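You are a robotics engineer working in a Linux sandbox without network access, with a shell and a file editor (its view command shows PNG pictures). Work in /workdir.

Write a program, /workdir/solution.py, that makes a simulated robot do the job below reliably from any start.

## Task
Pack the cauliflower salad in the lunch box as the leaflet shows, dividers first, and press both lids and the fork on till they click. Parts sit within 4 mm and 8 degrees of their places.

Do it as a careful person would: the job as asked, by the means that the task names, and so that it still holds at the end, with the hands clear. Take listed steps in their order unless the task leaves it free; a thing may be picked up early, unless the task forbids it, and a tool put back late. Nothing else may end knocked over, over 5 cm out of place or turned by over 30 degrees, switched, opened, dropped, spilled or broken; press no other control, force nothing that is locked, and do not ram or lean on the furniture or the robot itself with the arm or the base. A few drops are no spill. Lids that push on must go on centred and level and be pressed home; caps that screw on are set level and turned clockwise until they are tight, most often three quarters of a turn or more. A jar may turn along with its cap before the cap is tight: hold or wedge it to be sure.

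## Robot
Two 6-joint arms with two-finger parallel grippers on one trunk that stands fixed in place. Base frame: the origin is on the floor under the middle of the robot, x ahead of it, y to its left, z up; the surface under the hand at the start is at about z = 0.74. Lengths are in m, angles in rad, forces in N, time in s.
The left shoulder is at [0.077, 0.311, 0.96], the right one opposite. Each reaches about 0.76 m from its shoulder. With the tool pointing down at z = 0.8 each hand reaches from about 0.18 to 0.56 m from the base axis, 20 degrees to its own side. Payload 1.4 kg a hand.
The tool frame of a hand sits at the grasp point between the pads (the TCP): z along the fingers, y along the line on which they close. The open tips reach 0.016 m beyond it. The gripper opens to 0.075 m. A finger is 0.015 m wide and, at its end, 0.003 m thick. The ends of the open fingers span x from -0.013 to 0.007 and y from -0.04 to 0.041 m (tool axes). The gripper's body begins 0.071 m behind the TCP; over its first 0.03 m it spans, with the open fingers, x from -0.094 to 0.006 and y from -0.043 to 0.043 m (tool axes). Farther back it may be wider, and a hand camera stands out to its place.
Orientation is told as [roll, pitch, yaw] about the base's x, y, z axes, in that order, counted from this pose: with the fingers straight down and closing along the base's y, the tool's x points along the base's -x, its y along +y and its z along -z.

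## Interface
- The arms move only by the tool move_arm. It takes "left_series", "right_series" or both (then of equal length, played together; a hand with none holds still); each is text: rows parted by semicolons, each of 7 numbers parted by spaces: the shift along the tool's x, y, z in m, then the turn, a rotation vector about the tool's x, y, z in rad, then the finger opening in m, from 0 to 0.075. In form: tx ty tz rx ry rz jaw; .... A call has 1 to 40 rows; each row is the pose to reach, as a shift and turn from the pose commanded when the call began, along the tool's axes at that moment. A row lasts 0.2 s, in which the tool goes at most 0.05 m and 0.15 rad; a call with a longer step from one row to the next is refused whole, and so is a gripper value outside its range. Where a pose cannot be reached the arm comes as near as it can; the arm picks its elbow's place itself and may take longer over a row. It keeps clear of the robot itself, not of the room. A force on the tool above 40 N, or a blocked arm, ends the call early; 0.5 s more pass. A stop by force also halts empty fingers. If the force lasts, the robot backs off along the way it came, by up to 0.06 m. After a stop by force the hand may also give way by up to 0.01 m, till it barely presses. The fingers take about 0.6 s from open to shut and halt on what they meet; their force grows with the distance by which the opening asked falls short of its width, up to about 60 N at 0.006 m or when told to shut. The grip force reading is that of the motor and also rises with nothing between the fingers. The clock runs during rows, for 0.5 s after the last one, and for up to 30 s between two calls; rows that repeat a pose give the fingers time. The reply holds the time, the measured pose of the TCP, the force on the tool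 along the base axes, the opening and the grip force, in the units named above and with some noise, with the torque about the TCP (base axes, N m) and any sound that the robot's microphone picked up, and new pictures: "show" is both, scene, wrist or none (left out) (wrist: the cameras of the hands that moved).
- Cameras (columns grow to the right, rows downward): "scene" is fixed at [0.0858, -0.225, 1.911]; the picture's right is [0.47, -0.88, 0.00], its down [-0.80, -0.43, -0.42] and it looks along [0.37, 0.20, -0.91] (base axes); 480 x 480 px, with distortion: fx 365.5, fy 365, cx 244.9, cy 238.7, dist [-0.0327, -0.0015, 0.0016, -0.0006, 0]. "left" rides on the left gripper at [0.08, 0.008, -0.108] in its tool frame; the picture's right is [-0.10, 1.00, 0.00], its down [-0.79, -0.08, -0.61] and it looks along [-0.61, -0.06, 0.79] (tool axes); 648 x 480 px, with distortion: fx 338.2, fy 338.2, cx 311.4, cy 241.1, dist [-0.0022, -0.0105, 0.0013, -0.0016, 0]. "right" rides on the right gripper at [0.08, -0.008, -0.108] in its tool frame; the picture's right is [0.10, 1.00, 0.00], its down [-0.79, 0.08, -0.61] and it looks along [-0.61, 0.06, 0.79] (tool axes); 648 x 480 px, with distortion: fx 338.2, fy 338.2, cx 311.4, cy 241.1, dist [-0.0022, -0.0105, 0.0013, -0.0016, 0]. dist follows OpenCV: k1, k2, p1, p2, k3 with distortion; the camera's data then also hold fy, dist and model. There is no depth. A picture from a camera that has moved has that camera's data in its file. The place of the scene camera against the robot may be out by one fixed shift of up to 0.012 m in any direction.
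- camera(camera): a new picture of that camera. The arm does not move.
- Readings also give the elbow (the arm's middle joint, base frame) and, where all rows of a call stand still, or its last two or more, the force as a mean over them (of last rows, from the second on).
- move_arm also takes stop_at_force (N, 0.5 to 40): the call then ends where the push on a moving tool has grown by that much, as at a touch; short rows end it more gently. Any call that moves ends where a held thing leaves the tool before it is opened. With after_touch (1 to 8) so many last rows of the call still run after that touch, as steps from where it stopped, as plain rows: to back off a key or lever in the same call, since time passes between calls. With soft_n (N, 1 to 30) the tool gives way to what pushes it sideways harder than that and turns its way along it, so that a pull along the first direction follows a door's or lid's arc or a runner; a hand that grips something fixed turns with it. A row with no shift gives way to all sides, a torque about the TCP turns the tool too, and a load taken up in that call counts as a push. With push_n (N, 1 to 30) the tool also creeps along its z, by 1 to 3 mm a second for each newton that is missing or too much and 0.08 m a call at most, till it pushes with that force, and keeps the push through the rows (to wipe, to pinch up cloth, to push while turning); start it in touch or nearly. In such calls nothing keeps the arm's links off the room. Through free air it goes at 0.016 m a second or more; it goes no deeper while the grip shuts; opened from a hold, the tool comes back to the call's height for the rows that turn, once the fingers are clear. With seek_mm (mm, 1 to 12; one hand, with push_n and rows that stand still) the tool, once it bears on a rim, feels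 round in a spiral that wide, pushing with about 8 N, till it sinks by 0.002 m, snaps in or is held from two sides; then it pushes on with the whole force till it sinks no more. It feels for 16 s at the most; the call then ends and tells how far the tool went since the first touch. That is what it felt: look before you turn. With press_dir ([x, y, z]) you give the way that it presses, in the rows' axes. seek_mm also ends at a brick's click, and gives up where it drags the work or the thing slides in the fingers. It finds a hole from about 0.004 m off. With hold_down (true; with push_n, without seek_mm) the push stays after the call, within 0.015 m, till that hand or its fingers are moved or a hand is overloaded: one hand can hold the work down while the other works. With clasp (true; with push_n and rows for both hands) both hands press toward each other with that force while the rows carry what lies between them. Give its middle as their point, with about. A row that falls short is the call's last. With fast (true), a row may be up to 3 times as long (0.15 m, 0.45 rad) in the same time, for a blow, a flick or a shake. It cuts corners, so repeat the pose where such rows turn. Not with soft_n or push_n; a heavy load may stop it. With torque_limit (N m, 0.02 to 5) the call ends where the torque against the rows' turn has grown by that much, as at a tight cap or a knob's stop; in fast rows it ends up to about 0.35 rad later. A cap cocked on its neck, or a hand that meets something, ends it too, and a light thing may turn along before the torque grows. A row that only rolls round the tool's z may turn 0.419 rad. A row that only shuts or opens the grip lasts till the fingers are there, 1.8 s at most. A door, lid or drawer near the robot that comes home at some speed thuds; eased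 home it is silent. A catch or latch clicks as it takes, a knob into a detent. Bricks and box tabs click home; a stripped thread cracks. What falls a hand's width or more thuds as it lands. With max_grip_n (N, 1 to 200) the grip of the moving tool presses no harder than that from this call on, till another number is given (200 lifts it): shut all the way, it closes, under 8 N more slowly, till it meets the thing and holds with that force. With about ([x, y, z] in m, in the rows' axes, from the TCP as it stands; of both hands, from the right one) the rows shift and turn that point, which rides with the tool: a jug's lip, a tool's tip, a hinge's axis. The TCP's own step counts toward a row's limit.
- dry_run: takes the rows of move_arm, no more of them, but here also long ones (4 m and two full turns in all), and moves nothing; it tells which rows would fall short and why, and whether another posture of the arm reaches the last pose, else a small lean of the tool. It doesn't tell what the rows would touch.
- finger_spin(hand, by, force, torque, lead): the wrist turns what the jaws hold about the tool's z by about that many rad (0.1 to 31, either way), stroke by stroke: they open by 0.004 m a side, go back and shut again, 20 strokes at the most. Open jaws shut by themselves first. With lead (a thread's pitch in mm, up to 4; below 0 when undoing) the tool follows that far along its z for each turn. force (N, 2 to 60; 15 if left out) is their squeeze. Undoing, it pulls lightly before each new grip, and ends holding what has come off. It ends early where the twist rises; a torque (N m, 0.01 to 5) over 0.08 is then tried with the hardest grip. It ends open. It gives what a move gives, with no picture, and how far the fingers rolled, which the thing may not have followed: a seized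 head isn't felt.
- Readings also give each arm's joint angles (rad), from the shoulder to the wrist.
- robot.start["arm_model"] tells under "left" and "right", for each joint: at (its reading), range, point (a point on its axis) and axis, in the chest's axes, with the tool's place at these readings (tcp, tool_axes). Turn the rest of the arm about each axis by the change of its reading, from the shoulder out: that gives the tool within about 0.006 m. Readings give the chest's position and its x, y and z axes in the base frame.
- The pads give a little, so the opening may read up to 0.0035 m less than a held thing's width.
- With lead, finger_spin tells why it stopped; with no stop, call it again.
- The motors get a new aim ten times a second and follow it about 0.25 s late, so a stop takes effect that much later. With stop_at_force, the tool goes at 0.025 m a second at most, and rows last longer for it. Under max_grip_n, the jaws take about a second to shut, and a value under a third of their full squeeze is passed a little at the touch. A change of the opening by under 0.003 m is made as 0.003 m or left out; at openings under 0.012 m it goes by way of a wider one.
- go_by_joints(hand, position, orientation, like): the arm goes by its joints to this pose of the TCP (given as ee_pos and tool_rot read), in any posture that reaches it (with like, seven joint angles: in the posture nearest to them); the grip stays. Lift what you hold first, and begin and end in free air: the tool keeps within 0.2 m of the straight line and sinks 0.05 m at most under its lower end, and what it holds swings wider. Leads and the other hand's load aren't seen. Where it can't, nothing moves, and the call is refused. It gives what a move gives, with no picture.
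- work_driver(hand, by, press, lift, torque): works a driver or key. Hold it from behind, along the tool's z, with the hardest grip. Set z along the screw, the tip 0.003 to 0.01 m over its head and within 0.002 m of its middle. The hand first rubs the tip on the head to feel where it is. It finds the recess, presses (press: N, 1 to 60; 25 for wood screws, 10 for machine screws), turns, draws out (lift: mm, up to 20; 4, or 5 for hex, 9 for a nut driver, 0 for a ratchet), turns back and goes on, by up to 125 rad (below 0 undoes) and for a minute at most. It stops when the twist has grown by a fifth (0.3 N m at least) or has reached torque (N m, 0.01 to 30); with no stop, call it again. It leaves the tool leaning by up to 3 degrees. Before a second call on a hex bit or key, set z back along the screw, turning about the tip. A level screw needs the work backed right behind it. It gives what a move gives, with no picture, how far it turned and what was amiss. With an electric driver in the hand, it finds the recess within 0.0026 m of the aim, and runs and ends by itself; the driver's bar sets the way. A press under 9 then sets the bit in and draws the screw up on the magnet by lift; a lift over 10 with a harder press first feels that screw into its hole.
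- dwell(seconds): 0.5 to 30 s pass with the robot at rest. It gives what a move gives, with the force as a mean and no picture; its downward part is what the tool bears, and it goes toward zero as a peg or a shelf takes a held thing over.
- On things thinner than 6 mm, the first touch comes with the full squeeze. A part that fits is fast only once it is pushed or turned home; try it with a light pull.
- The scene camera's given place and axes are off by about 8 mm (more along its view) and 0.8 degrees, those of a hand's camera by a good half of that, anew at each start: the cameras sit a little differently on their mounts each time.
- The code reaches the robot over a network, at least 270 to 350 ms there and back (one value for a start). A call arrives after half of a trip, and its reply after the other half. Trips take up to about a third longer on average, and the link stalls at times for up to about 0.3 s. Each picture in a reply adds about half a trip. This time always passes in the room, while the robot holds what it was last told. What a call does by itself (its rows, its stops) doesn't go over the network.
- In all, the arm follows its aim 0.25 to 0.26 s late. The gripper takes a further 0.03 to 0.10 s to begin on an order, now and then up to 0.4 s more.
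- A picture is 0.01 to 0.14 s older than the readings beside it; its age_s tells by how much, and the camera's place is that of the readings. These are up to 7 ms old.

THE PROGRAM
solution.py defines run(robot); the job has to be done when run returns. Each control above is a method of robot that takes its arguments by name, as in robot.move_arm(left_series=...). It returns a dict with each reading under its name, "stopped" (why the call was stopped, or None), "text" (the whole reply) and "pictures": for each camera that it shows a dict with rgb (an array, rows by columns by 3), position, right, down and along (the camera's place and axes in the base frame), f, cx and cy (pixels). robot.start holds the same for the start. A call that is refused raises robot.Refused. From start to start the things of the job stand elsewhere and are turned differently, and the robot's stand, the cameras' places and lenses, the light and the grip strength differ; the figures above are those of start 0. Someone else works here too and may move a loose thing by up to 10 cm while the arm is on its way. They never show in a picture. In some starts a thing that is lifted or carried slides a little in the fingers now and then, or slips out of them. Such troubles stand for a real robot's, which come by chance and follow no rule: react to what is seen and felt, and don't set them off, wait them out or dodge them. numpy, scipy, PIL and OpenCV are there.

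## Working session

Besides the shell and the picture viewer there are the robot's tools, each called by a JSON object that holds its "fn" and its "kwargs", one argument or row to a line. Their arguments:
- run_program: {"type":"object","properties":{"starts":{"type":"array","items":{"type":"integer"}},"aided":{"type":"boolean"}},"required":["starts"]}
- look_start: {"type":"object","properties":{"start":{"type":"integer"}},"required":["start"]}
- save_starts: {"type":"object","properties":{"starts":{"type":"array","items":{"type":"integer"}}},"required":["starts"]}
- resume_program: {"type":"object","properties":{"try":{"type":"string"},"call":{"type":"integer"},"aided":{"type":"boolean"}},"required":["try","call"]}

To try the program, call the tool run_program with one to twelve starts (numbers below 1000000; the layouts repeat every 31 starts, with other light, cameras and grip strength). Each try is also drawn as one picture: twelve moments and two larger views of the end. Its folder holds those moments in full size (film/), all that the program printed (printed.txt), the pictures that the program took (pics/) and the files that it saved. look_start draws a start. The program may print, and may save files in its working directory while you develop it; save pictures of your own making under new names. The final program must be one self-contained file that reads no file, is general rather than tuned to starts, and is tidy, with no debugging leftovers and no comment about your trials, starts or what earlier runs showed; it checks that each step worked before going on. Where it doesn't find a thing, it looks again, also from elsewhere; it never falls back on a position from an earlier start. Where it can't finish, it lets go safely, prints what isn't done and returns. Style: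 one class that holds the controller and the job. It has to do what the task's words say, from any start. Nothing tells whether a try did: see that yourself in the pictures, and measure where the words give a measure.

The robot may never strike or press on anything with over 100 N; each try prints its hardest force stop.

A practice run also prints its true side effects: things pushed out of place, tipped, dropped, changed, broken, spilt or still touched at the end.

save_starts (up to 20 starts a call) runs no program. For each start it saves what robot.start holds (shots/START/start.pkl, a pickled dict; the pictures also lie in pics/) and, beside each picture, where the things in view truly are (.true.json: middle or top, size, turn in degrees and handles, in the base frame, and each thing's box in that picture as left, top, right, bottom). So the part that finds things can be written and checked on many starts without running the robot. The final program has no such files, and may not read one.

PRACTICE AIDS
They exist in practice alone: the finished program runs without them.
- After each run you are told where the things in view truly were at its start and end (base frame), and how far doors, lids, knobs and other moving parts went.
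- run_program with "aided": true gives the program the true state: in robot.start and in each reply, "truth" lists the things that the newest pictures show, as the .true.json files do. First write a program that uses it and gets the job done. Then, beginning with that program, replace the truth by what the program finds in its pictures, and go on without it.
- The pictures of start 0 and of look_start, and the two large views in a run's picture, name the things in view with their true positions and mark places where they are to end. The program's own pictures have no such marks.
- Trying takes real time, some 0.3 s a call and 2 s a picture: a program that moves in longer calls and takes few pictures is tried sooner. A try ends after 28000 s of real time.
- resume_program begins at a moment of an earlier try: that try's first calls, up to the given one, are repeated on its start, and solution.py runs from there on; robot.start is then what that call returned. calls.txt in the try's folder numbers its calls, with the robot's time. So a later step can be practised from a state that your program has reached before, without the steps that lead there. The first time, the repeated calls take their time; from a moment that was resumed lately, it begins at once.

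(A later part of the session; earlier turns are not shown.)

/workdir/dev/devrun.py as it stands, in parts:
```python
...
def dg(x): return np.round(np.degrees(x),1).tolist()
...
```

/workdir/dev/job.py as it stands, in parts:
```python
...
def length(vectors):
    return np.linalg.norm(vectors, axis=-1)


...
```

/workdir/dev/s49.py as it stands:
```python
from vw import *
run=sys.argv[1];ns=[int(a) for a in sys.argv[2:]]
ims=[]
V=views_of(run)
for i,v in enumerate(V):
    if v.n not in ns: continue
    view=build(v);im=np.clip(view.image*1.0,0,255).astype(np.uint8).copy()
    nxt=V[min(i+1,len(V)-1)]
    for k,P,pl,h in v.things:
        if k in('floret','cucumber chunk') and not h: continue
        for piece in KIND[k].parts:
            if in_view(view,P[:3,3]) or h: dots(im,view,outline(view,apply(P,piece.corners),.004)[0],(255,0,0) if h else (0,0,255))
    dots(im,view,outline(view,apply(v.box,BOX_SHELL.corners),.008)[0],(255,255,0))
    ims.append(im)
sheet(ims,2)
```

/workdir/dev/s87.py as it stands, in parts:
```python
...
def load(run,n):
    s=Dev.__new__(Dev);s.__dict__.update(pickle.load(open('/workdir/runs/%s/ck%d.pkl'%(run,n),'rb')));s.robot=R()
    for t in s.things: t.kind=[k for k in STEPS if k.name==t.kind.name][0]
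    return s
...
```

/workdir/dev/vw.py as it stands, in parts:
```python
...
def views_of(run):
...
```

```bash
cd /workdir; sed -n '1,/DONE floret/p' runs/033_start41/printed.txt | grep -v "grip sc" | cut -c1-150
```

```text
53 SURVEY
72   missing [] unsure ['floret']
72 PICK divider [ 0.395 -0.285] right cost0.0 direct
74   confirm divider 1 sc1.00 seen0.91 d [-0.2, -0.4, 0.0] e[-0.4, -1.6, -0.2] t0/0
80   down [0.6, -0.6, 0.1] [-0.3, 0.3, -0.3] att [-67.0, 15.0, 0.0] F [0.0, 1.0, 2.0]
94   down [-0.6, -0.6, 1.5] [0.1, 0.5, -0.1] att [-3.0, 15.0, -0.0] F [0.0, -0.0, 3.0]
94   let go est[-0.7, -0.6, 1.4] t0 F [0.0, -0.0, 3.0]
97   confirm divider 1 sc0.97 seen0.78 d [-0.7, -0.6, -0.1] est[-0.6, -0.7, -0.1] t0 TRUE[1.3, -0.4, 0.0] t0
97 PICK divider [ 0.354 -0.303] right cost0.0 direct
99   confirm divider 1 sc1.00 seen1.00 d [0.1, 0.2, -0.0] e[-0.5, -1.7, 0.0] t0/0
108   down [-0.9, -0.6, -0.2] [-0.2, 0.0, -0.0] att [-67.0, 7.0, -0.0] F [0.0, 0.0, 3.0]
123   down [-0.0, 0.2, 0.7] [0.2, -0.1, 0.2] att [-3.0, 7.0, 0.0] F [0.0, 0.0, 2.0]
123   let go est[-0.0, 0.3, 0.8] t0 F [0.0, 0.0, 2.0]
126   confirm divider 1 sc0.98 seen0.78 d [-0.4, 0.7, -0.1] est[-0.5, 0.7, -0.1] t0 TRUE[0.7, 1.0, 0.0] t0
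126 DONE divider
126 STUDY floret [0.427 0.216]
133   studied [0.39, 0.81, 0.08, 0.43, 0.75, 0.32, 0.28, 0.29, 0.24, 0.23, 0.18, 0.58] e[1.2, 0.2, 1.1] t63/66
133 PICK floret [0.427 0.217] left cost4.7 direct
135   confirm floret 1 sc0.90 seen0.79 d [0.4, 0.2, -0.0] e[1.5, 0.4, 1.1] t63/66
142   down [-1.2, 0.2, -1.1] [0.2, 0.1, -0.1] att [-46.0, 41.0, 4.0] F [1.0, 0.0, 3.0]
154   down [0.6, -0.8, 1.3] [-0.1, 0.1, 0.1] att [-138.0, -22.0, 5.0] F [0.0, 1.0, 2.0]
155   let go est[0.0, -0.4, 7.3] t0 F [-1.0, 1.0, 2.0]
158   confirm floret 1 sc0.98 seen1.00 d [-1.6, 0.1, 0.0] est[-1.6, 0.0, 0.0] t0 TRUE[-1.0, -0.3, 0.3] t0
158 PICK floret [0.39  0.272] left cost3.0 direct
160   confirm floret 1 sc0.92 seen1.00 d [-0.2, -0.1, 0.1] e[0.4, 0.7, -0.9] t0/0
168   down [0.4, 0.6, -0.8] [0.2, 0.5, -0.2] att [-30.0, 22.0, 11.0] F [-0.0, -1.0, 3.0]
195   down [11.2, -6.6, 25.8] [-1.3, -4.5, -0.4] att [-98.0, 21.0, 11.0] F [-7.0, 3.0, 15.0]
197   box sh0.18 seen0.41 d [6.3, -1.3, 3.2] 0.9 z 0.3 e [-2.9, 4.6]
203   down [12.6, -6.7, 25.6] [-1.1, -4.0, 0.6] att [-98.0, 21.0, 11.0] F [-8.0, 3.0, 16.0]
204   PUT FAILED
204   PUT FAILED
214   down [-0.7, 1.0, 0.6] [1.1, 0.4, -0.9] att [0.0, 22.0, 11.0] F [2.0, -2.0, -3.0]
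216 STUDY floret [0.369 0.   ]
222   studied [0.88, 0.27, 0.29, 0.24, 0.29, 0.33, 0.36, 0.29, 0.25] e[-0.2, -0.3, -0.1] t0/0
222 PICK floret [0.549 0.307] left cost4.2 direct
224   confirm floret 1 sc0.84 seen0.99 d [-1.1, 1.5, 0.1] e[0.2, 1.9, -1.7] t0/0
   ! 233 move_arm ['stopped in row 4 (left hand): the force on the tool passed its limit at 40 N (the readings are from after the stop); the commanded
236   down [-0.2, -0.1, -0.4] [0.6, 0.1, 0.2] att [45.0, 30.0, 11.0] F [-4.0, 1.0, -0.0]
241   box sh0.15 seen0.54 d [6.1, 0.4, 3.7] 1.8 z 0.8 e [5.8, 74.3]
245   box sh0.27 seen0.72 d [10.3, 0.2, 2.9] -0.2 z 0.0 e [11.0, 74.1]
245   PUT FAILED
245   PUT FAILED
257   down [-2.2, 2.3, -3.2] [0.2, 0.7, -0.0] att [-135.0, 30.0, 12.0] F [6.0, -7.0, -2.0]
259 STUDY floret [ 0.329 -0.16 ]
267   studied [0.58, 0.16, 0.12, 0.18, 0.23, 0.16, 0.43, 0.28, 0.16] e[0.1, -4.2, 1.6] t0/66
267 PICK floret [0.472 0.31 ] left cost4.0 [ 0.39 -0.06]
270   confirm floret 1 sc0.92 seen1.00 d [0.6, -1.5, -0.0] e[0.3, 1.2, -0.5] t0/0
281   down [1.4, 0.9, 1.4] [0.2, -0.5, 0.2] att [75.0, -15.0, 0.0] F [6.0, 2.0, -2.0]
295   down [-0.4, 1.3, -1.6] [0.4, 1.4, -0.4] att [-150.0, -15.0, 0.0] F [-7.0, 9.0, 5.0]
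298   confirm floret 1 sc0.97 seen1.00 d [-2.3, 2.6, 0.0] e[-1.1, 0.6, -0.3] t0/0
298 PICK floret [ 0.387 -0.057] right cost2.5 direct
302   confirm floret 1 sc0.94 seen1.00 d [-0.5, -2.4, 0.1] e[-1.6, -1.9, -0.2] t0/0
311   down [0.0, -0.9, -0.0] [-1.4, -0.8, 0.7] att [-15.0, 15.0, -11.0] F [-1.0, -1.0, 2.0]
328   down [-0.9, -1.0, -0.7] [0.1, 0.5, -0.1] att [82.0, 17.0, -11.0] F [-9.0, -4.0, 2.0]
329   let go est[-0.1, -0.3, 0.9] t0 F [-8.0, -4.0, 1.0]
332   confirm floret 1 sc0.92 seen0.76 d [-1.9, 1.9, 0.1] est[-2.2, 1.6, 0.1] t0 TRUE[-2.8, 2.6, 0.3] t0
332 INSPECT 1
338   confirm floret 3 sc0.96 seen0.88 d [-0.3, 0.3, 0.2] est[-2.5, 1.9, 0.3] t0 TRUE[-2.9, 2.7, 0.3] t0
338 PICK floret [ 0.56 -0.06] right cost3.3 direct
340   confirm floret 1 sc0.97 seen0.79 d [0.2, -0.1, 0.0] est[-2.4, 1.8, 0.3] t0 TRUE[-2.9, 2.7, 0.3] t0
349   down [0.5, 0.2, 1.0] [-0.5, -1.1, 0.0] att [81.0, 15.0, -12.0] F [2.0, 1.0, 2.0]
373   down [-0.2, 0.3, -0.2] [1.1, 0.4, 0.7] att [81.0, 14.0, -11.0] F [1.0, 1.0, 3.0]
373   let go est[-0.4, 0.5, 1.4] t1 F [1.0, 1.0, 3.0]
376   confirm floret 1 sc0.95 seen0.76 d [-3.2, 1.9, 0.1] est[-3.5, 1.4, 0.1] t0 TRUE[-3.7, 1.5, 0.3] t0
376 INSPECT 1
382   confirm floret 3 sc0.96 seen0.88 d [-0.3, -0.4, 0.2] est[-3.8, 0.9, 0.3] t0 TRUE[-3.7, 1.6, 0.3] t0
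382 PICK floret [ 0.559 -0.061] right cost2.8 direct
384   confirm floret 1 sc0.95 seen0.79 d [0.1, 0.4, 0.1] est[-3.7, 1.3, 0.3] t0 TRUE[-3.8, 1.7, 0.3] t0
393   down [-0.7, -0.2, -0.9] [-1.0, -0.1, 0.2] att [81.0, 15.0, -12.0] F [1.0, 1.0, 2.0]
417   down [1.1, 0.6, -0.2] [1.3, 0.3, 0.4] att [81.0, 14.0, -11.0] F [-5.0, -2.0, 2.0]
421   let go est[0.8, 0.9, 1.4] t1 F [-4.0, -2.0, 2.0]
424   confirm floret 1 sc0.93 seen0.76 d [0.2, 1.4, 0.1] est[-0.0, 1.4, 0.1] t0 TRUE[0.1, 2.2, 0.3] t0
424 PICK floret [0.625 0.384] left cost4.3 direct
427   confirm floret 1 sc0.85 seen1.00 d [-0.5, 0.4, 0.0] e[0.8, 1.4, -1.1] t0/0
438   down [-7.2, -1.2, -6.4] [0.9, 1.9, 0.1] att [-45.0, 22.0, 11.0] F [-12.0, -2.0, 2.0]
440   PUT FAILED
440   PUT FAILED
450   down [-1.1, 0.1, -2.0] [-0.2, -0.1, -0.5] att [1.0, 20.0, 11.0] F [-3.0, 5.0, 6.0]
452 STUDY floret [ 0.389 -0.06 ]
459   studied [0.92] e[-0.5, -1.5, -0.5] t0/0
459 PICK floret [0.62  0.474] left cost4.5 direct
462   confirm floret 1 sc0.89 seen1.00 d [-0.7, -1.1, 0.0] e[-0.7, 0.3, -0.4] t0/0
471   down [-0.5, 0.3, 1.8] [1.3, 0.5, 0.6] att [0.0, 30.0, 11.0] F [1.0, 0.0, 3.0]
488   down [-0.7, 0.4, -1.6] [0.8, 0.3, 0.3] att [-9.0, 29.0, 11.0] F [-1.0, 1.0, 2.0]
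492   let go est[-0.4, 0.2, 4.3] t0 F [-2.0, 2.0, 2.0]
495   confirm floret 1 sc1.00 seen0.56 d [-0.9, -0.7, -0.0] est[-0.8, -0.9, -0.0] t0 TRUE[0.3, -0.1, 0.3] t0
495 PICK floret [ 0.388 -0.06 ] right cost2.5 direct
498   confirm floret 1 sc0.94 seen1.00 d [-0.0, 0.1, 0.0] e[-0.5, -1.4, -0.5] t0/0
509   down [0.3, -0.0, 0.5] [-0.0, 0.0, -0.3] att [-60.0, 15.0, 11.0] F [4.0, 3.0, -3.0]
522   down [2.6, 0.8, 1.6] [0.9, -0.4, -0.3] att [81.0, 15.0, 11.0] F [-8.0, -4.0, 0.0]
525   let go est[-0.0, -0.0, 0.3] t0 F [3.0, 2.0, -2.0]
528   confirm floret 1 sc1.00 seen0.76 d [3.1, 0.5, 0.0] est[3.0, 0.9, 0.0] t0 TRUE[3.0, 0.6, 0.3] t0
528 INSPECT 1
534   confirm floret 3 sc0.98 seen0.92 d [-0.1, -0.3, 0.1] est[2.9, 0.6, 0.1] t0 TRUE[3.1, 0.7, 0.3] t0
534 PICK floret [ 0.369 -0.001] right cost0.7 direct
536   confirm floret 1 sc0.95 seen1.00 d [-0.1, 0.2, 0.0] e[-0.3, -0.1, -0.1] t0/0
543   down [0.4, 0.5, 1.0] [-0.2, 0.7, 0.0] att [120.0, 22.0, -6.0] F [-1.0, -1.0, 2.0]
560   down [-0.7, -0.5, -1.6] [0.9, 0.9, -0.3] att [81.0, 22.0, -6.0] F [-4.0, -2.0, 1.0]
562   let go est[-0.2, -0.0, -0.4] t0 F [-6.0, -3.0, 2.0]
565   confirm floret 1 sc0.99 seen1.00 d [-0.1, -0.8, -0.0] est[0.1, -0.8, -0.0] t0 TRUE[-0.7, -1.3, 0.3] t0
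565 PICK floret [ 0.329 -0.15 ] right cost0.9 direct
567   confirm floret 1 sc0.30 seen1.00 d [0.5, 0.7, -0.0] e[0.5, -3.5, 1.5] t0/66
575   down [0.5, -0.3, -0.7] [0.5, 1.0, 0.1] att [-60.0, 15.0, -0.0] F [-0.0, 0.0, 2.0]
593   down [-0.8, 0.1, -0.0] [1.0, 1.2, 0.2] att [81.0, 14.0, 0.0] F [-7.0, -3.0, 2.0]
597   let go est[-1.3, -0.7, 1.4] t1 F [-7.0, -3.0, 1.0]
600   confirm floret 1 sc0.85 seen0.71 d [-1.2, -3.4, -0.2] est[-0.7, -3.5, -0.2] t0 TRUE[-0.0, -1.8, -1.7] t66
600 INSPECT 1
606   confirm floret 3 sc0.82 seen0.86 d [-1.0, -0.2, -0.7] est[-1.6, -3.9, -0.9] t0 TRUE[0.2, -1.8, -1.7] t66
606 PICK floret [ 0.509 -0.054] right cost3.2 direct
608   confirm floret 1 sc0.90 seen0.64 d [0.2, -0.3, -0.0] est[-1.3, -4.2, -1.0] t0 TRUE[0.1, -1.8, -1.7] t66
618   down [0.8, -0.6, -0.1] [0.3, -0.1, -0.7] att [81.0, 15.0, 0.0] F [-2.0, -1.0, 2.0]
642   down [0.0, 0.4, -0.3] [0.5, 0.0, 0.7] att [81.0, 15.0, -0.0] F [1.0, 1.0, 2.0]
642   let go est[-0.1, 0.5, 1.3] t0 F [1.0, 1.0, 2.0]
645   confirm floret 1 sc0.87 seen0.76 d [0.6, 1.0, 0.0] est[0.4, 1.1, 0.0] t0 TRUE[2.0, 4.6, -1.7] t66
645 INSPECT 6
651   confirm floret 3 sc0.96 seen0.92 d [1.2, 0.3, -0.0] est[0.4, -0.3, -0.0] t0 TRUE[0.4, -1.1, 0.3] t0
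651   confirm floret 3 sc0.92 seen0.83 d [0.6, 0.2, 0.1] est[3.4, 0.9, 0.2] t0 TRUE[3.1, 0.7, 0.3] t0
651   confirm floret 3 sc0.75 seen0.94 d [-0.5, 0.8, -0.6] est[-0.2, 1.8, -0.6] t0 TRUE[2.1, 4.6, -1.7] t66
651   confirm floret 3 sc0.98 seen1.00 d [-0.3, -0.1, -0.0] est[-0.2, -0.9, -0.1] t0 TRUE[-0.9, -1.3, 0.3] t0
651   confirm floret 3 sc0.94 seen0.84 d [0.0, 0.0, 0.0] est[-0.0, 1.4, 0.2] t0 TRUE[0.2, 1.4, 0.3] t0
651   confirm floret 3 sc0.93 seen0.93 d [-0.3, -0.8, 0.1] est[-1.8, -0.8, 0.1] t0 TRUE[-1.4, -0.3, 0.3] t0
651 PICK floret [ 0.464 -0.043] right cost5.1 direct
653   confirm floret 1 sc1.00 seen0.79 d [0.1, 0.2, 0.0] est[3.5, 1.2, 0.2] t0 TRUE[3.2, 0.8, 0.3] t0
663   down [2.3, -1.9, 0.6] [-1.1, -0.1, -1.0] att [81.0, 15.0, 11.0] F [-0.0, -1.0, 2.0]
675   down [-0.9, -0.4, 0.0] [-0.6, 0.6, -0.2] att [81.0, 14.0, 11.0] F [-6.0, -3.0, 1.0]
676   let go est[-0.1, -0.6, 1.3] t0 F [-7.0, -3.0, 1.0]
679   confirm floret 1 sc1.00 seen0.74 d [0.2, 0.1, 0.0] est[0.2, 0.1, 0.0] t0 TRUE[0.2, -0.9, 0.3] t0
679 INSPECT 6
685   confirm floret 3 sc0.95 seen0.96 d [0.2, -0.0, -0.1] est[0.6, -0.3, -0.1] t0 TRUE[0.6, -1.0, 0.3] t0
685   confirm floret 3 sc0.92 seen0.82 d [-0.0, -0.4, 0.1] est[0.2, -0.3, 0.1] t0 TRUE[0.4, -0.7, 0.3] t0
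685   confirm floret 3 sc0.75 seen0.94 d [0.1, 0.3, -0.6] est[-0.1, 2.2, -1.2] t0 TRUE[2.0, 5.6, -1.7] t66
685   confirm floret 3 sc0.97 seen1.00 d [0.1, -0.1, -0.0] est[-0.1, -0.9, -0.1] t0 TRUE[0.2, -1.1, 0.3] t0
685   confirm floret 3 sc0.98 seen0.81 d [0.1, -0.1, 0.0] est[0.0, 1.3, 0.2] t0 TRUE[0.3, 1.3, 0.3] t0
685   confirm floret 3 sc0.90 seen0.91 d [0.0, -0.1, 0.0] est[-1.9, -1.0, 0.2] t0 TRUE[-0.3, -0.2, 0.3] t0
685 DONE floret
```

```bash
cd /workdir; sed -n '/^158 PICK/,/^298 PICK/p' runs/033_start41/printed.txt | cut -c1-420; sed -n 168,262p runs/033_start41/calls.txt | tr '\n' ';' | cut -c1-2500; cd dev; OMP_NUM_THREADS=1 python - <<'EOF'
from vw import *
L=load('/workdir/runs/033_start41')
last=None
for i,(a,b,r) in enumerate(L):
    for t in r.get('truth') or []:
        if t['name']=='lunch box':
            c=np.array(t['centre'])
            if last is None or length(c-last)>.002: print(i,a,c,t.get('yaw'))
            last=c
print([v.n for v in views_of('033_start41') if 155<v.n<300])
EOF
```

```text
158 PICK floret [0.39  0.272] left cost3.0 direct
160   confirm floret 1 sc0.92 seen1.00 d [-0.2, -0.1, 0.1] e[0.4, 0.7, -0.9] t0/0
168   down [0.4, 0.6, -0.8] [0.2, 0.5, -0.2] att [-30.0, 22.0, 11.0] F [-0.0, -1.0, 3.0]
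172   grip sc0.69 seen0.69 w 37.4 d [0.4, -0.0, 0.1] [-0.0, -0.1, 0.0] e[0.4, -0.3, -1.1] t0/1
195   down [11.2, -6.6, 25.8] [-1.3, -4.5, -0.4] att [-98.0, 21.0, 11.0] F [-7.0, 3.0, 15.0]
197   grip sc0.60 seen0.70 w 37.4 d [-0.0, -0.0, -0.1] [-0.0, -0.0, 0.0] e[-2.2, 0.6, -5.3] t4/5
197   box sh0.18 seen0.41 d [6.3, -1.3, 3.2] 0.9 z 0.3 e [-2.9, 4.6]
203   down [12.6, -6.7, 25.6] [-1.1, -4.0, 0.6] att [-98.0, 21.0, 11.0] F [-8.0, 3.0, 16.0]
204   PUT FAILED
204   PUT FAILED
206   grip sc0.77 seen0.70 w 37.4 d [0.3, -0.1, 0.1] [-0.0, -0.1, 0.0] e[-0.8, 0.6, -1.2] t7/7
214   down [-0.7, 1.0, 0.6] [1.1, 0.4, -0.9] att [0.0, 22.0, 11.0] F [2.0, -2.0, -3.0]
216 STUDY floret [0.369 0.   ]
222   studied [0.88, 0.27, 0.29, 0.24, 0.29, 0.33, 0.36, 0.29, 0.25] e[-0.2, -0.3, -0.1] t0/0
222 PICK floret [0.549 0.307] left cost4.2 direct
224   confirm floret 1 sc0.84 seen0.99 d [-1.1, 1.5, 0.1] e[0.2, 1.9, -1.7] t0/0
   ! 233 move_arm ['stopped in row 4 (left hand): the force on the tool passed its limit at 40 N (the readings are from after the stop); the commanded pose is now the measured one']
236   down [-0.2, -0.1, -0.4] [0.6, 0.1, 0.2] att [45.0, 30.0, 11.0] F [-4.0, 1.0, -0.0]
241   grip sc0.47 seen0.61 w 35.9 d [0.0, -0.0, 0.0] [0.0, 0.0, -0.0] e[-1.0, -7.4, -2.2] t6/55
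241   box sh0.15 seen0.54 d [6.1, 0.4, 3.7] 1.8 z 0.8 e [5.8, 74.3]
245   box sh0.27 seen0.72 d [10.3, 0.2, 2.9] -0.2 z 0.0 e [11.0, 74.1]
245   PUT FAILED
245   PUT FAILED
249   grip sc0.37 seen0.63 w 35.9 d [-0.0, 0.0, 0.0] [0.0, 0.0, -0.0] e[-6.9, -4.8, -1.0] t6/56
257   down [-2.2, 2.3, -3.2] [0.2, 0.7, -0.0] att [-135.0, 30.0, 12.0] F [6.0, -7.0, -2.0]
259 STUDY floret [ 0.329 -0.16 ]
267   studied [0.58, 0.16, 0.12, 0.18, 0.23, 0.16, 0.43, 0.28, 0.16] e[0.1, -4.2, 1.6] t0/66
267 PICK floret [0.472 0.31 ] left cost4.0 [ 0.39 -0.06]
270   confirm floret 1 sc0.92 seen1.00 d [0.6, -1.5, -0.0] e[0.3, 1.2, -0.5] t0/0
281   down [1.4, 0.9, 1.4] [0.2, -0.5, 0.2] att [75.0, -15.0, 0.0] F [6.0, 2.0, -2.0]
287   grip sc0.84 seen0.79 w 38.6 d [0.2, 0.0, 0.3] [0.0, -0.0, 0.0] e[-0.8, 1.0, 0.3] t3/2
295   down [-0.4, 1.3, -1.6] [0.4, 1.4, -0.4] att [-150.0, -15.0, 0.0] F [-7.0, 9.0, 5.0]
298   confirm floret 1 sc0.97 seen1.00 d [-2.3, 2.6, 0.0] e[-1.1, 0.6, -0.3] t0/0
298 PICK floret [ 0.387 -0.057] right cost2.5 direct
168 445.3 s move_arm;169 448.0 s move_arm;170 451.6 s move_arm;171 457.1 s move_arm;172 457.4 s camera;173 459.5 s move_arm;174 461.6 s move_arm;175 464.6 s move_arm;176 466.8 s move_arm;177 468.9 s move_arm;178 471.1 s move_arm;179 471.5 s camera;180 474.6 s move_arm;181 477.1 s move_arm;182 479.3 s move_arm;183 481.6 s move_arm;184 481.9 s camera;185 486.3 s move_arm;186 488.7 s move_arm;187 490.6 s move_arm;188 492.5 s move_arm;189 492.8 s camera;190 496.1 s move_arm;191 498.6 s move_arm;192 500.8 s move_arm;193 502.7 s move_arm;194 505.7 s move_arm;195 507.8 s move_arm;196 510.2 s move_arm;197 510.5 s camera;198 514.3 s move_arm;199 516.1 s move_arm;200 518.4 s move_arm;201 520.4 s move_arm;202 523.3 s move_arm;203 525.3 s move_arm;204 527.8 s move_arm;205 536.1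 s move_arm;206 536.4 s camera;207 539.2 s move_arm;208 541.7 s move_arm;209 544.5 s move_arm;210 546.8 s move_arm;211 548.6 s move_arm;212 550.5 s move_arm;213 553.3 s move_arm;214 555.3 s move_arm;215 557.0 s move_arm;216 560.6 s move_arm;217 566.3 s move_arm;218 566.7 s camera;219 570.8 s move_arm;220 571.1 s camera;221 575.9 s move_arm;222 576.3 s camera;223 583.2 s move_arm;224 583.5 s camera;225 585.7 s move_arm;226 588.8 s move_arm;227 591.4 s move_arm;228 593.9 s move_arm;229 595.8 s move_arm;230 597.2 s move_arm;231 599.5 s move_arm;232 601.1 s move_arm;233 602.6 s move_arm;234 603.6 s go_by_joints;235 605.0 s dwell;236 606.8 s move_arm;237 609.3 s move_arm;238 613.0 s move_arm;239 622.0 s move_arm;240 623.6 s move_arm;241 624.1 s camera;242 633.3 s move_arm;243 634.9 s move_arm;244 640.4 s move_arm;245 640.7 s camera;246 646.6 s move_arm;247 655.4 s move_arm;248 659.5 s move_arm;249 659.8 s camera;250 662.5 s move_arm;251 665.3 s move_arm;252 667.4 s move_arm;253 669.2 s move_arm;254 671.4 s move_arm;255 673.3 s move_arm;256 675.5 s move_arm;257 677.5 s move_arm;258 679.2 s move_arm;259 682.8 s move_arm;260 691.9 s move_arm;261 693.5 s move_arm;262 698.0 s move_arm;
0 start [ 0.49  -0.019  0.765] -93.0
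175 move_arm [ 0.498 -0.022  0.765] -96.0
181 move_arm [ 0.506 -0.02   0.765] -99.0
191 move_arm [ 0.514 -0.023  0.779] -97.0
192 move_arm [ 0.512 -0.023  0.774] -97.0
194 move_arm [ 0.514 -0.024  0.779] -97.0
198 move_arm [ 0.512 -0.024  0.77 ] -97.0
199 move_arm [ 0.51  -0.024  0.765] -97.0
200 move_arm [ 0.516 -0.025  0.779] -97.0
204 move_arm [ 0.514 -0.028  0.765] -95.0
239 move_arm [ 0.506 -0.091  0.765] -99.0
240 move_arm [ 0.506 -0.093  0.765] -99.0
494 move_arm [ 0.505 -0.09   0.765] -99.0
[158, 160, 172, 179, 184, 189, 197, 206, 218, 220, 222, 224, 241, 245, 249, 263, 265, 267, 270, 287, 298]
```

```bash
cd /workdir/dev; OMP_NUM_THREADS=1 python s49.py 033_start41 172 179 184 189 197 224; OMP_NUM_THREADS=1 python - <<'EOF'
from vw import *
L=load('/workdir/runs/033_start41')
for i in list(range(169,205))+list(range(223,246)):
    a,b,r=L[i]
    if a=='camera': continue
    print(i,a,np.round(r['left_ee_pos'],3),dg(r['left_tool_rot']),np.round(r['left_ft_force']),np.round(r['left_joint angles'],2),r['left_gripper_width'])
EOF
ls ../runs/033_start41/film; sed -n 120,215p src/a_base.py
```

```text
169 move_arm [0.385 0.274 0.763] [9.5, -20.4, -28.8] [-2. -1.  4.] [ 0.14  0.4   0.    2.35  0.    1.6  -0.34] 0.0374
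170 move_arm [0.385 0.274 0.834] [9.5, -20.6, -28.7] [ 0. -0. -4.] [ 0.14  0.18  0.    2.26  0.31  1.6  -0.34] 0.0374
171 move_arm [0.54  0.025 0.841] [9.2, -21.8, -91.9] [-12.   6.  -1.] [ 0.51  1.02  0.    0.87  0.93  1.32 -1.02] 0.0374
173 move_arm [0.542 0.02  0.832] [8.9, -23.0, -92.3] [-9.  5.  0.] [ 0.51  1.04  0.    0.86  0.91  1.29 -1.02] 0.0374
174 move_arm [0.54  0.021 0.804] [7.3, -22.2, -91.6] [-9.  4.  1.] [ 0.51  1.1   0.    0.86  0.88  1.29 -1.02] 0.0374
175 move_arm [0.554 0.013 0.798] [11.9, -24.1, -94.1] [ 6. -3.  9.] [ 0.51  1.09  0.    0.92  0.75  1.29 -1.03] 0.0374
176 move_arm [0.553 0.014 0.798] [11.7, -24.0, -93.9] [-7.  3.  5.] [ 0.51  1.09  0.    0.92  0.76  1.3  -1.03] 0.0374
177 move_arm [0.553 0.013 0.797] [12.2, -24.2, -94.1] [ 7. -2.  9.] [ 0.51  1.08  0.    0.95  0.73  1.3  -1.03] 0.0374
178 move_arm [0.554 0.014 0.797] [12.3, -24.0, -93.9] [ 3. -1.  8.] [ 0.51  1.08  0.    0.95  0.73  1.3  -1.03] 0.0378
180 move_arm [0.555 0.014 0.798] [11.1, -22.9, -94.0] [-11.   5.   5.] [ 0.51  1.12  0.    0.85  0.81  1.31 -1.04] 0.0374
181 move_arm [0.563 0.012 0.796] [14.3, -23.2, -95.3] [ 5. -2.  9.] [ 0.51  1.11  0.    0.89  0.74  1.32 -1.05] 0.0374
182 move_arm [0.563 0.013 0.796] [13.8, -23.1, -94.5] [-2.  1.  8.] [ 0.51  1.11  0.    0.89  0.74  1.32 -1.04] 0.0378
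183 move_arm [0.562 0.012 0.796] [13.8, -23.3, -94.6] [-0.  0.  8.] [ 0.51  1.11  0.    0.89  0.74  1.32 -1.04] 0.0378
185 move_arm [0.565 0.015 0.798] [10.9, -23.0, -97.1] [-12.   5.   6.] [ 0.5   1.2   0.    0.69  0.92  1.28 -1.11] 0.0374
186 move_arm [0.567 0.015 0.797] [11.6, -23.2, -95.8] [ 4. -3. 12.] [ 0.5   1.19  0.    0.72  0.87  1.29 -1.08] 0.0374
187 move_arm [0.566 0.016 0.796] [11.6, -22.6, -97.0] [-9.  3. 10.] [ 0.5   1.19  0.    0.72  0.89  1.29 -1.1 ] 0.0374
188 move_arm [0.566 0.016 0.796] [11.6, -22.5, -97.1] [-8.  2. 10.] [ 0.5   1.19  0.    0.72  0.89  1.29 -1.11] 0.0374
190 move_arm [0.567 0.016 0.798] [10.5, -21.8, -97.3] [-9.  4. 10.] [ 0.5   1.25  0.    0.59  0.98  1.29 -1.12] 0.0374
191 move_arm [0.576 0.014 0.795] [13.2, -21.8, -98.1] [-2. -0. 13.] [ 0.5   1.24  0.    0.63  0.91  1.31 -1.12] 0.0374
192 move_arm [0.572 0.014 0.796] [12.0, -21.9, -98.1] [-10.   3.  13.] [ 0.5   1.24  0.    0.62  0.94  1.3  -1.13] 0.0374
193 move_arm [0.571 0.014 0.796] [11.9, -22.0, -98.1] [-1. -1. 15.] [ 0.5   1.24  0.    0.62  0.94  1.3  -1.13] 0.0374
194 move_arm [0.575 0.014 0.794] [13.8, -22.7, -98.8] [-1. -0. 18.] [ 0.5   1.21  0.    0.7   0.86  1.3  -1.13] 0.0374
195 move_arm [0.574 0.014 0.794] [13.5, -22.5, -98.8] [-8.  3. 16.] [ 0.5   1.21  0.    0.7   0.87  1.3  -1.13] 0.0374
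196 move_arm [0.576 0.013 0.795] [14.2, -22.8, -99.0] [ 1.  0. 16.] [ 0.5   1.2   0.    0.71  0.85  1.29 -1.13] 0.0374
198 move_arm [0.572 0.014 0.796] [11.1, -22.2, -98.0] [-10.   3.  13.] [ 0.5   1.28  0.    0.54  1.    1.29 -1.13] 0.0374
199 move_arm [0.568 0.015 0.796] [10.2, -21.8, -96.9] [-8.  4. 13.] [ 0.5   1.28  0.    0.54  1.01  1.29 -1.12] 0.0374
200 move_arm [0.576 0.014 0.795] [12.8, -21.8, -97.6] [-5.  2. 13.] [ 0.5   1.26  0.    0.59  0.94  1.31 -1.11] 0.0374
201 move_arm [0.574 0.014 0.795] [12.3, -22.0, -97.5] [-3.  0. 13.] [ 0.5   1.26  0.    0.59  0.94  1.3  -1.12] 0.0374
202 move_arm [0.576 0.013 0.794] [13.4, -22.5, -97.9] [-8.  3. 17.] [ 0.5   1.23  0.    0.66  0.88  1.3  -1.11] 0.0374
203 move_arm [0.575 0.013 0.794] [12.9, -22.4, -97.5] [-10.   4.  16.] [ 0.5   1.24  0.    0.64  0.9   1.3  -1.11] 0.0374
204 move_arm [0.559 0.02  0.8  ] [8.1, -21.4, -95.6] [-1.  1. -3.] [ 0.5   1.24  0.    0.59  1.02  1.29 -1.1 ] 0.0374
223 move_arm [0.531 0.307 0.817] [18.2, -24.5, 43.0] [-9.  2. -0.] [0.1  0.99 0.   1.03 1.09 2.1  0.91] 0.0523
225 move_arm [0.53  0.307 0.816] [18.5, -24.4, 42.9] [-10.   2.   0.] [0.1  1.   0.   1.02 1.1  2.1  0.91] 0.0511
226 move_arm [0.54  0.304 0.824] [13.9, -26.7, 44.8] [10. -3. -0.] [0.1  0.94 0.   1.09 1.   2.08 0.91] 0.0511
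227 move_arm [0.54  0.3   0.779] [14.5, -24.9, 45.3] [0. 0. 2.] [0.1  1.03 0.   1.1  0.94 2.06 0.93] 0.0511
228 move_arm [0.542 0.306 0.787] [13.8, -27.8, 44.7] [11. -2. -2.] [0.1  0.98 0.   1.17 0.87 2.09 0.91] 0.0511
229 move_arm [0.549 0.303 0.792] [12.1, -27.9, 45.4] [-2. -0. -3.] [0.1  0.98 0.   1.14 0.88 2.08 0.91] 0.0511
230 move_arm [0.549 0.303 0.792] [12.3, -27.9, 45.0] [ 0. -0. -2.] [0.1  0.98 0.   1.14 0.87 2.08 0.9 ] 0.0511
231 move_arm [0.544 0.305 0.783] [12.7, -28.4, 45.6] [ 7. -2. -1.] [0.1  0.98 0.   1.18 0.84 2.09 0.91] 0.0511
232 move_arm [0.544 0.306 0.78 ] [12.3, -28.7, 45.8] [ 8. -2. -1.] [0.1  0.98 0.   1.2  0.82 2.09 0.91] 0.0511
233 move_arm [0.54  0.306 0.768] [13.8, -27.9, 44.9] [-1. -1.  4.] [0.1  1.   0.   1.2  0.82 2.1  0.91] 0.0511
234 go_by_joints [0.54  0.305 0.768] [13.8, -27.9, 44.9] [-1. -0.  1.] [0.1  1.   0.   1.2  0.82 2.1  0.91] 0.0511
235 dwell [0.54  0.305 0.768] [13.8, -27.9, 44.9] [-2.  0.  2.] [0.1  1.   0.   1.2  0.82 2.1  0.91] 0.0511
236 move_arm [0.546 0.305 0.772] [12.9, -28.5, 45.2] [-2.  1. -1.] [0.1  1.   0.   1.18 0.82 2.1  0.91] 0.0511
237 move_arm [0.546 0.304 0.772] [13.0, -28.5, 45.1] [-2. -0. -0.] [0.1  1.   0.   1.18 0.82 2.1  0.91] 0.0359
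238 move_arm [0.533 0.306 0.841] [15.5, -26.7, 44.0] [ 0.  1. -4.] [0.1  0.91 0.   1.08 1.07 2.1  0.91] 0.0359
239 move_arm [0.547 0.035 0.806] [4.0, -25.7, -77.5] [-10.   6.  -0.] [ 0.47  1.06  0.    0.92  0.8   1.28 -0.82] 0.0359
240 move_arm [0.547 0.033 0.807] [3.8, -25.4, -78.7] [-12.   6.   0.] [ 0.47  1.08  0.    0.88  0.84  1.27 -0.84] 0.0359
242 move_arm [0.304 0.453 0.999] [6.0, -22.6, 30.4] [3. 1. 2.] [-0.5  -0.13  0.    1.88  1.    1.69  0.03] 0.0359
243 move_arm [0.307 0.455 0.975] [5.9, -23.5, 30.5] [4. 0. 3.] [-0.5  -0.13  0.    1.98  0.88  1.69  0.03] 0.0359
244 move_arm [0.307 0.455 0.975] [5.9, -23.5, 30.6] [2. 1. 2.] [-0.5  -0.13  0.    1.98  0.88  1.69  0.03] 0.0359
00_0s.png
01_65s.png
02_127s.png
03_272s.png
04_428s.png
05_667s.png
06_915s.png
07_1129s.png
08_1392s.png
09_1904s.png
10_2343s.png
11_2822s.png
    """An obstacle on this pose: a block, or an upright cylinder if the corners have a radius."""
    half = np.array(size) / 2
    return Record(pose=pose @ shift(z=half[2]), half=half, corner=corner)


def carried(pose, blocks):
    """Solids that are given in the frame of a pose, in the base frame."""
    return [Record(pose=pose @ block.pose, half=block.half, corner=block.corner) for block in blocks]


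def thickened(blocks, point):
    """The solids with each thin wall made thick on the side away from a point, so that a finger
    there cannot seem to reach through it."""
    grown = []
    for block in blocks:
        more = 0.007 * (block.half < 0.002) * (1, 1, 0)
        away = np.sign((block.pose[:3, 3] - point) @ block.pose[:3, :3])
        grown.append(Record(pose=block.pose @ frame(pos=more * away), half=block.half + more, corner=block.corner))
    return grown


def distance(points, block):
    """Signed distance of points from a solid."""
    gap = np.abs((points - block.pose[:3, 3]) @ block.pose[:3, :3]) - block.half
    x, y, z = gap[..., 0] + block.corner, gap[..., 1] + block.corner, gap[..., 2]
    side = np.hypot(np.maximum(x, 0), np.maximum(y, 0)) + np.minimum(np.maximum(x, y), 0) - block.corner
    return np.hypot(np.maximum(side, 0), np.maximum(z, 0)) + np.minimum(np.maximum(side, z), 0)


def nearest(points, blocks, most):
    """The distance of points from the nearest of the solids, as far as it is less than most."""
    least = np.full(points.shape[:-1], float(most))
    low, high = points.reshape(-1, 3).min(0, initial=9), points.reshape(-1, 3).max(0, initial=-9)
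    for block in blocks:
        middle, extent = block.pose[:3, 3], np.abs(block.pose[:3, :3]) @ block.half + most
        if (middle + extent > low).all() and (middle - extent < high).all():
            near = np.abs(points[..., 2] - middle[2]) < extent[2]
            near &= np.abs(points[..., 1] - middle[1]) < extent[1]
            near &= np.abs(points[..., 0] - middle[0]) < extent[0]
            least[near] = np.minimum(least[near], distance(points[near], block))
    return least


def blocked(eye, points, block):
    """Whether the solid lies on the line of sight to each point, and not merely right at the point."""
    start = (eye - block.pose[:3, 3]) @ block.pose[:3, :3]
    way = (points - eye) @ block.pose[:3, :3] + 1e-12
    a, b = (-block.half - start) / way, (block.half - 0.001 * UP - start) / way
    enter, leave = np.minimum(a, b).max(-1), np.maximum(a, b).min(-1)
    if block.corner:
        pace = length(way[:, :2])
        closest = -(way[:, :2] @ start[:2]) / pace ** 2
        miss = length(start[:2] + closest[:, None] * way[:, :2])
        chord = np.sqrt(np.maximum(block.corner ** 2 - miss ** 2, 0)) / pace
        enter, leave = np.maximum(enter, closest - chord), np.minimum(leave, closest + chord)
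    return (enter < leave) & (enter > 0) & (enter < 1 - 0.004 / length(way))


# ---------------------------------------------------------------------------------- the arm

SHOULDER = {"left": np.array([0.06, 0.3, 0.96]), "right": np.array([0.06, -0.3, 0.96])}
UPPER_ARM, FOREARM, WRIST = 0.264, np.array([0.245, 0.0, 0.06]), 0.074
TCP_IN_WRIST = np.array([0.1663, 0.0, -0.044])
TOOL_IN_WRIST = np.array([[0.0, 0.0, 1.0], [0.0, 1.0, 0.0], [-1.0, 0.0, 0.0]])
LINKS = ((2, (0, 0, 0)), (1, (0.02, 0, 0)), (1, (0, 0, UPPER_ARM)), (1, FOREARM), (2, (WRIST, 0, 0)), (0, (0, 0, 0)))
JOINT_LOW = np.array([-2.58, -1.535, -1.03, -1.535, -1.535, -2.059])
JOINT_HIGH = np.array([2.58, 2.059, 1.48, 1.535, 1.535, 2.059])
MIDDLE = np.array([0.0, 0.24, 0.2, 1.13, 0.0, 0.0])
BACKLASH = np.radians([0.155, 0.07, 0.0, 0.08, 0.13, 0.08])
# How far a joint's command must lead it before it moves down (first row) or up.
FRICTION_LAG = np.array([[-9, -35, -19, -21, -18, -15], [9, 25, 13, 21, 18, 15]]) / 1000
JOINT_STIFFNESS = np.array([80.0, 80.0, 80.0, 10.0, 10.0, 10.0])


def chain(side, q):
    """Tool pose, points on the joints' axes and those axes, for (stacked) joint angles."""
    rot, pos, points, axes = np.eye(3), SHOULDER[side] + 0 * q[..., :3], [], []
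    for joint, (axis, link) in enumerate(LINKS):
        pos = pos + rot @ np.array(link)
        rot = rot @ about(axis, q[..., joint])
        points.append(pos)
        axes.append(rot[..., axis])
    return frame(rot @ TOOL_IN_WRIST, pos + rot @ TCP_IN_WRIST), np.stack(points, -2), np.stack(axes, -2)


def forward(side, q):
    return chain(side, q)[0]


def jacobian(side, q, point=None):
    """Motion of a point that rides with the tool (the TCP if none is given) per joint."""
    tool, points, axes = chain(side, q)
    return np.vstack([np.cross(axes, (tool[:3, 3] if point is None else point) - points).T, axes.T])


def backward(side, tool):
```

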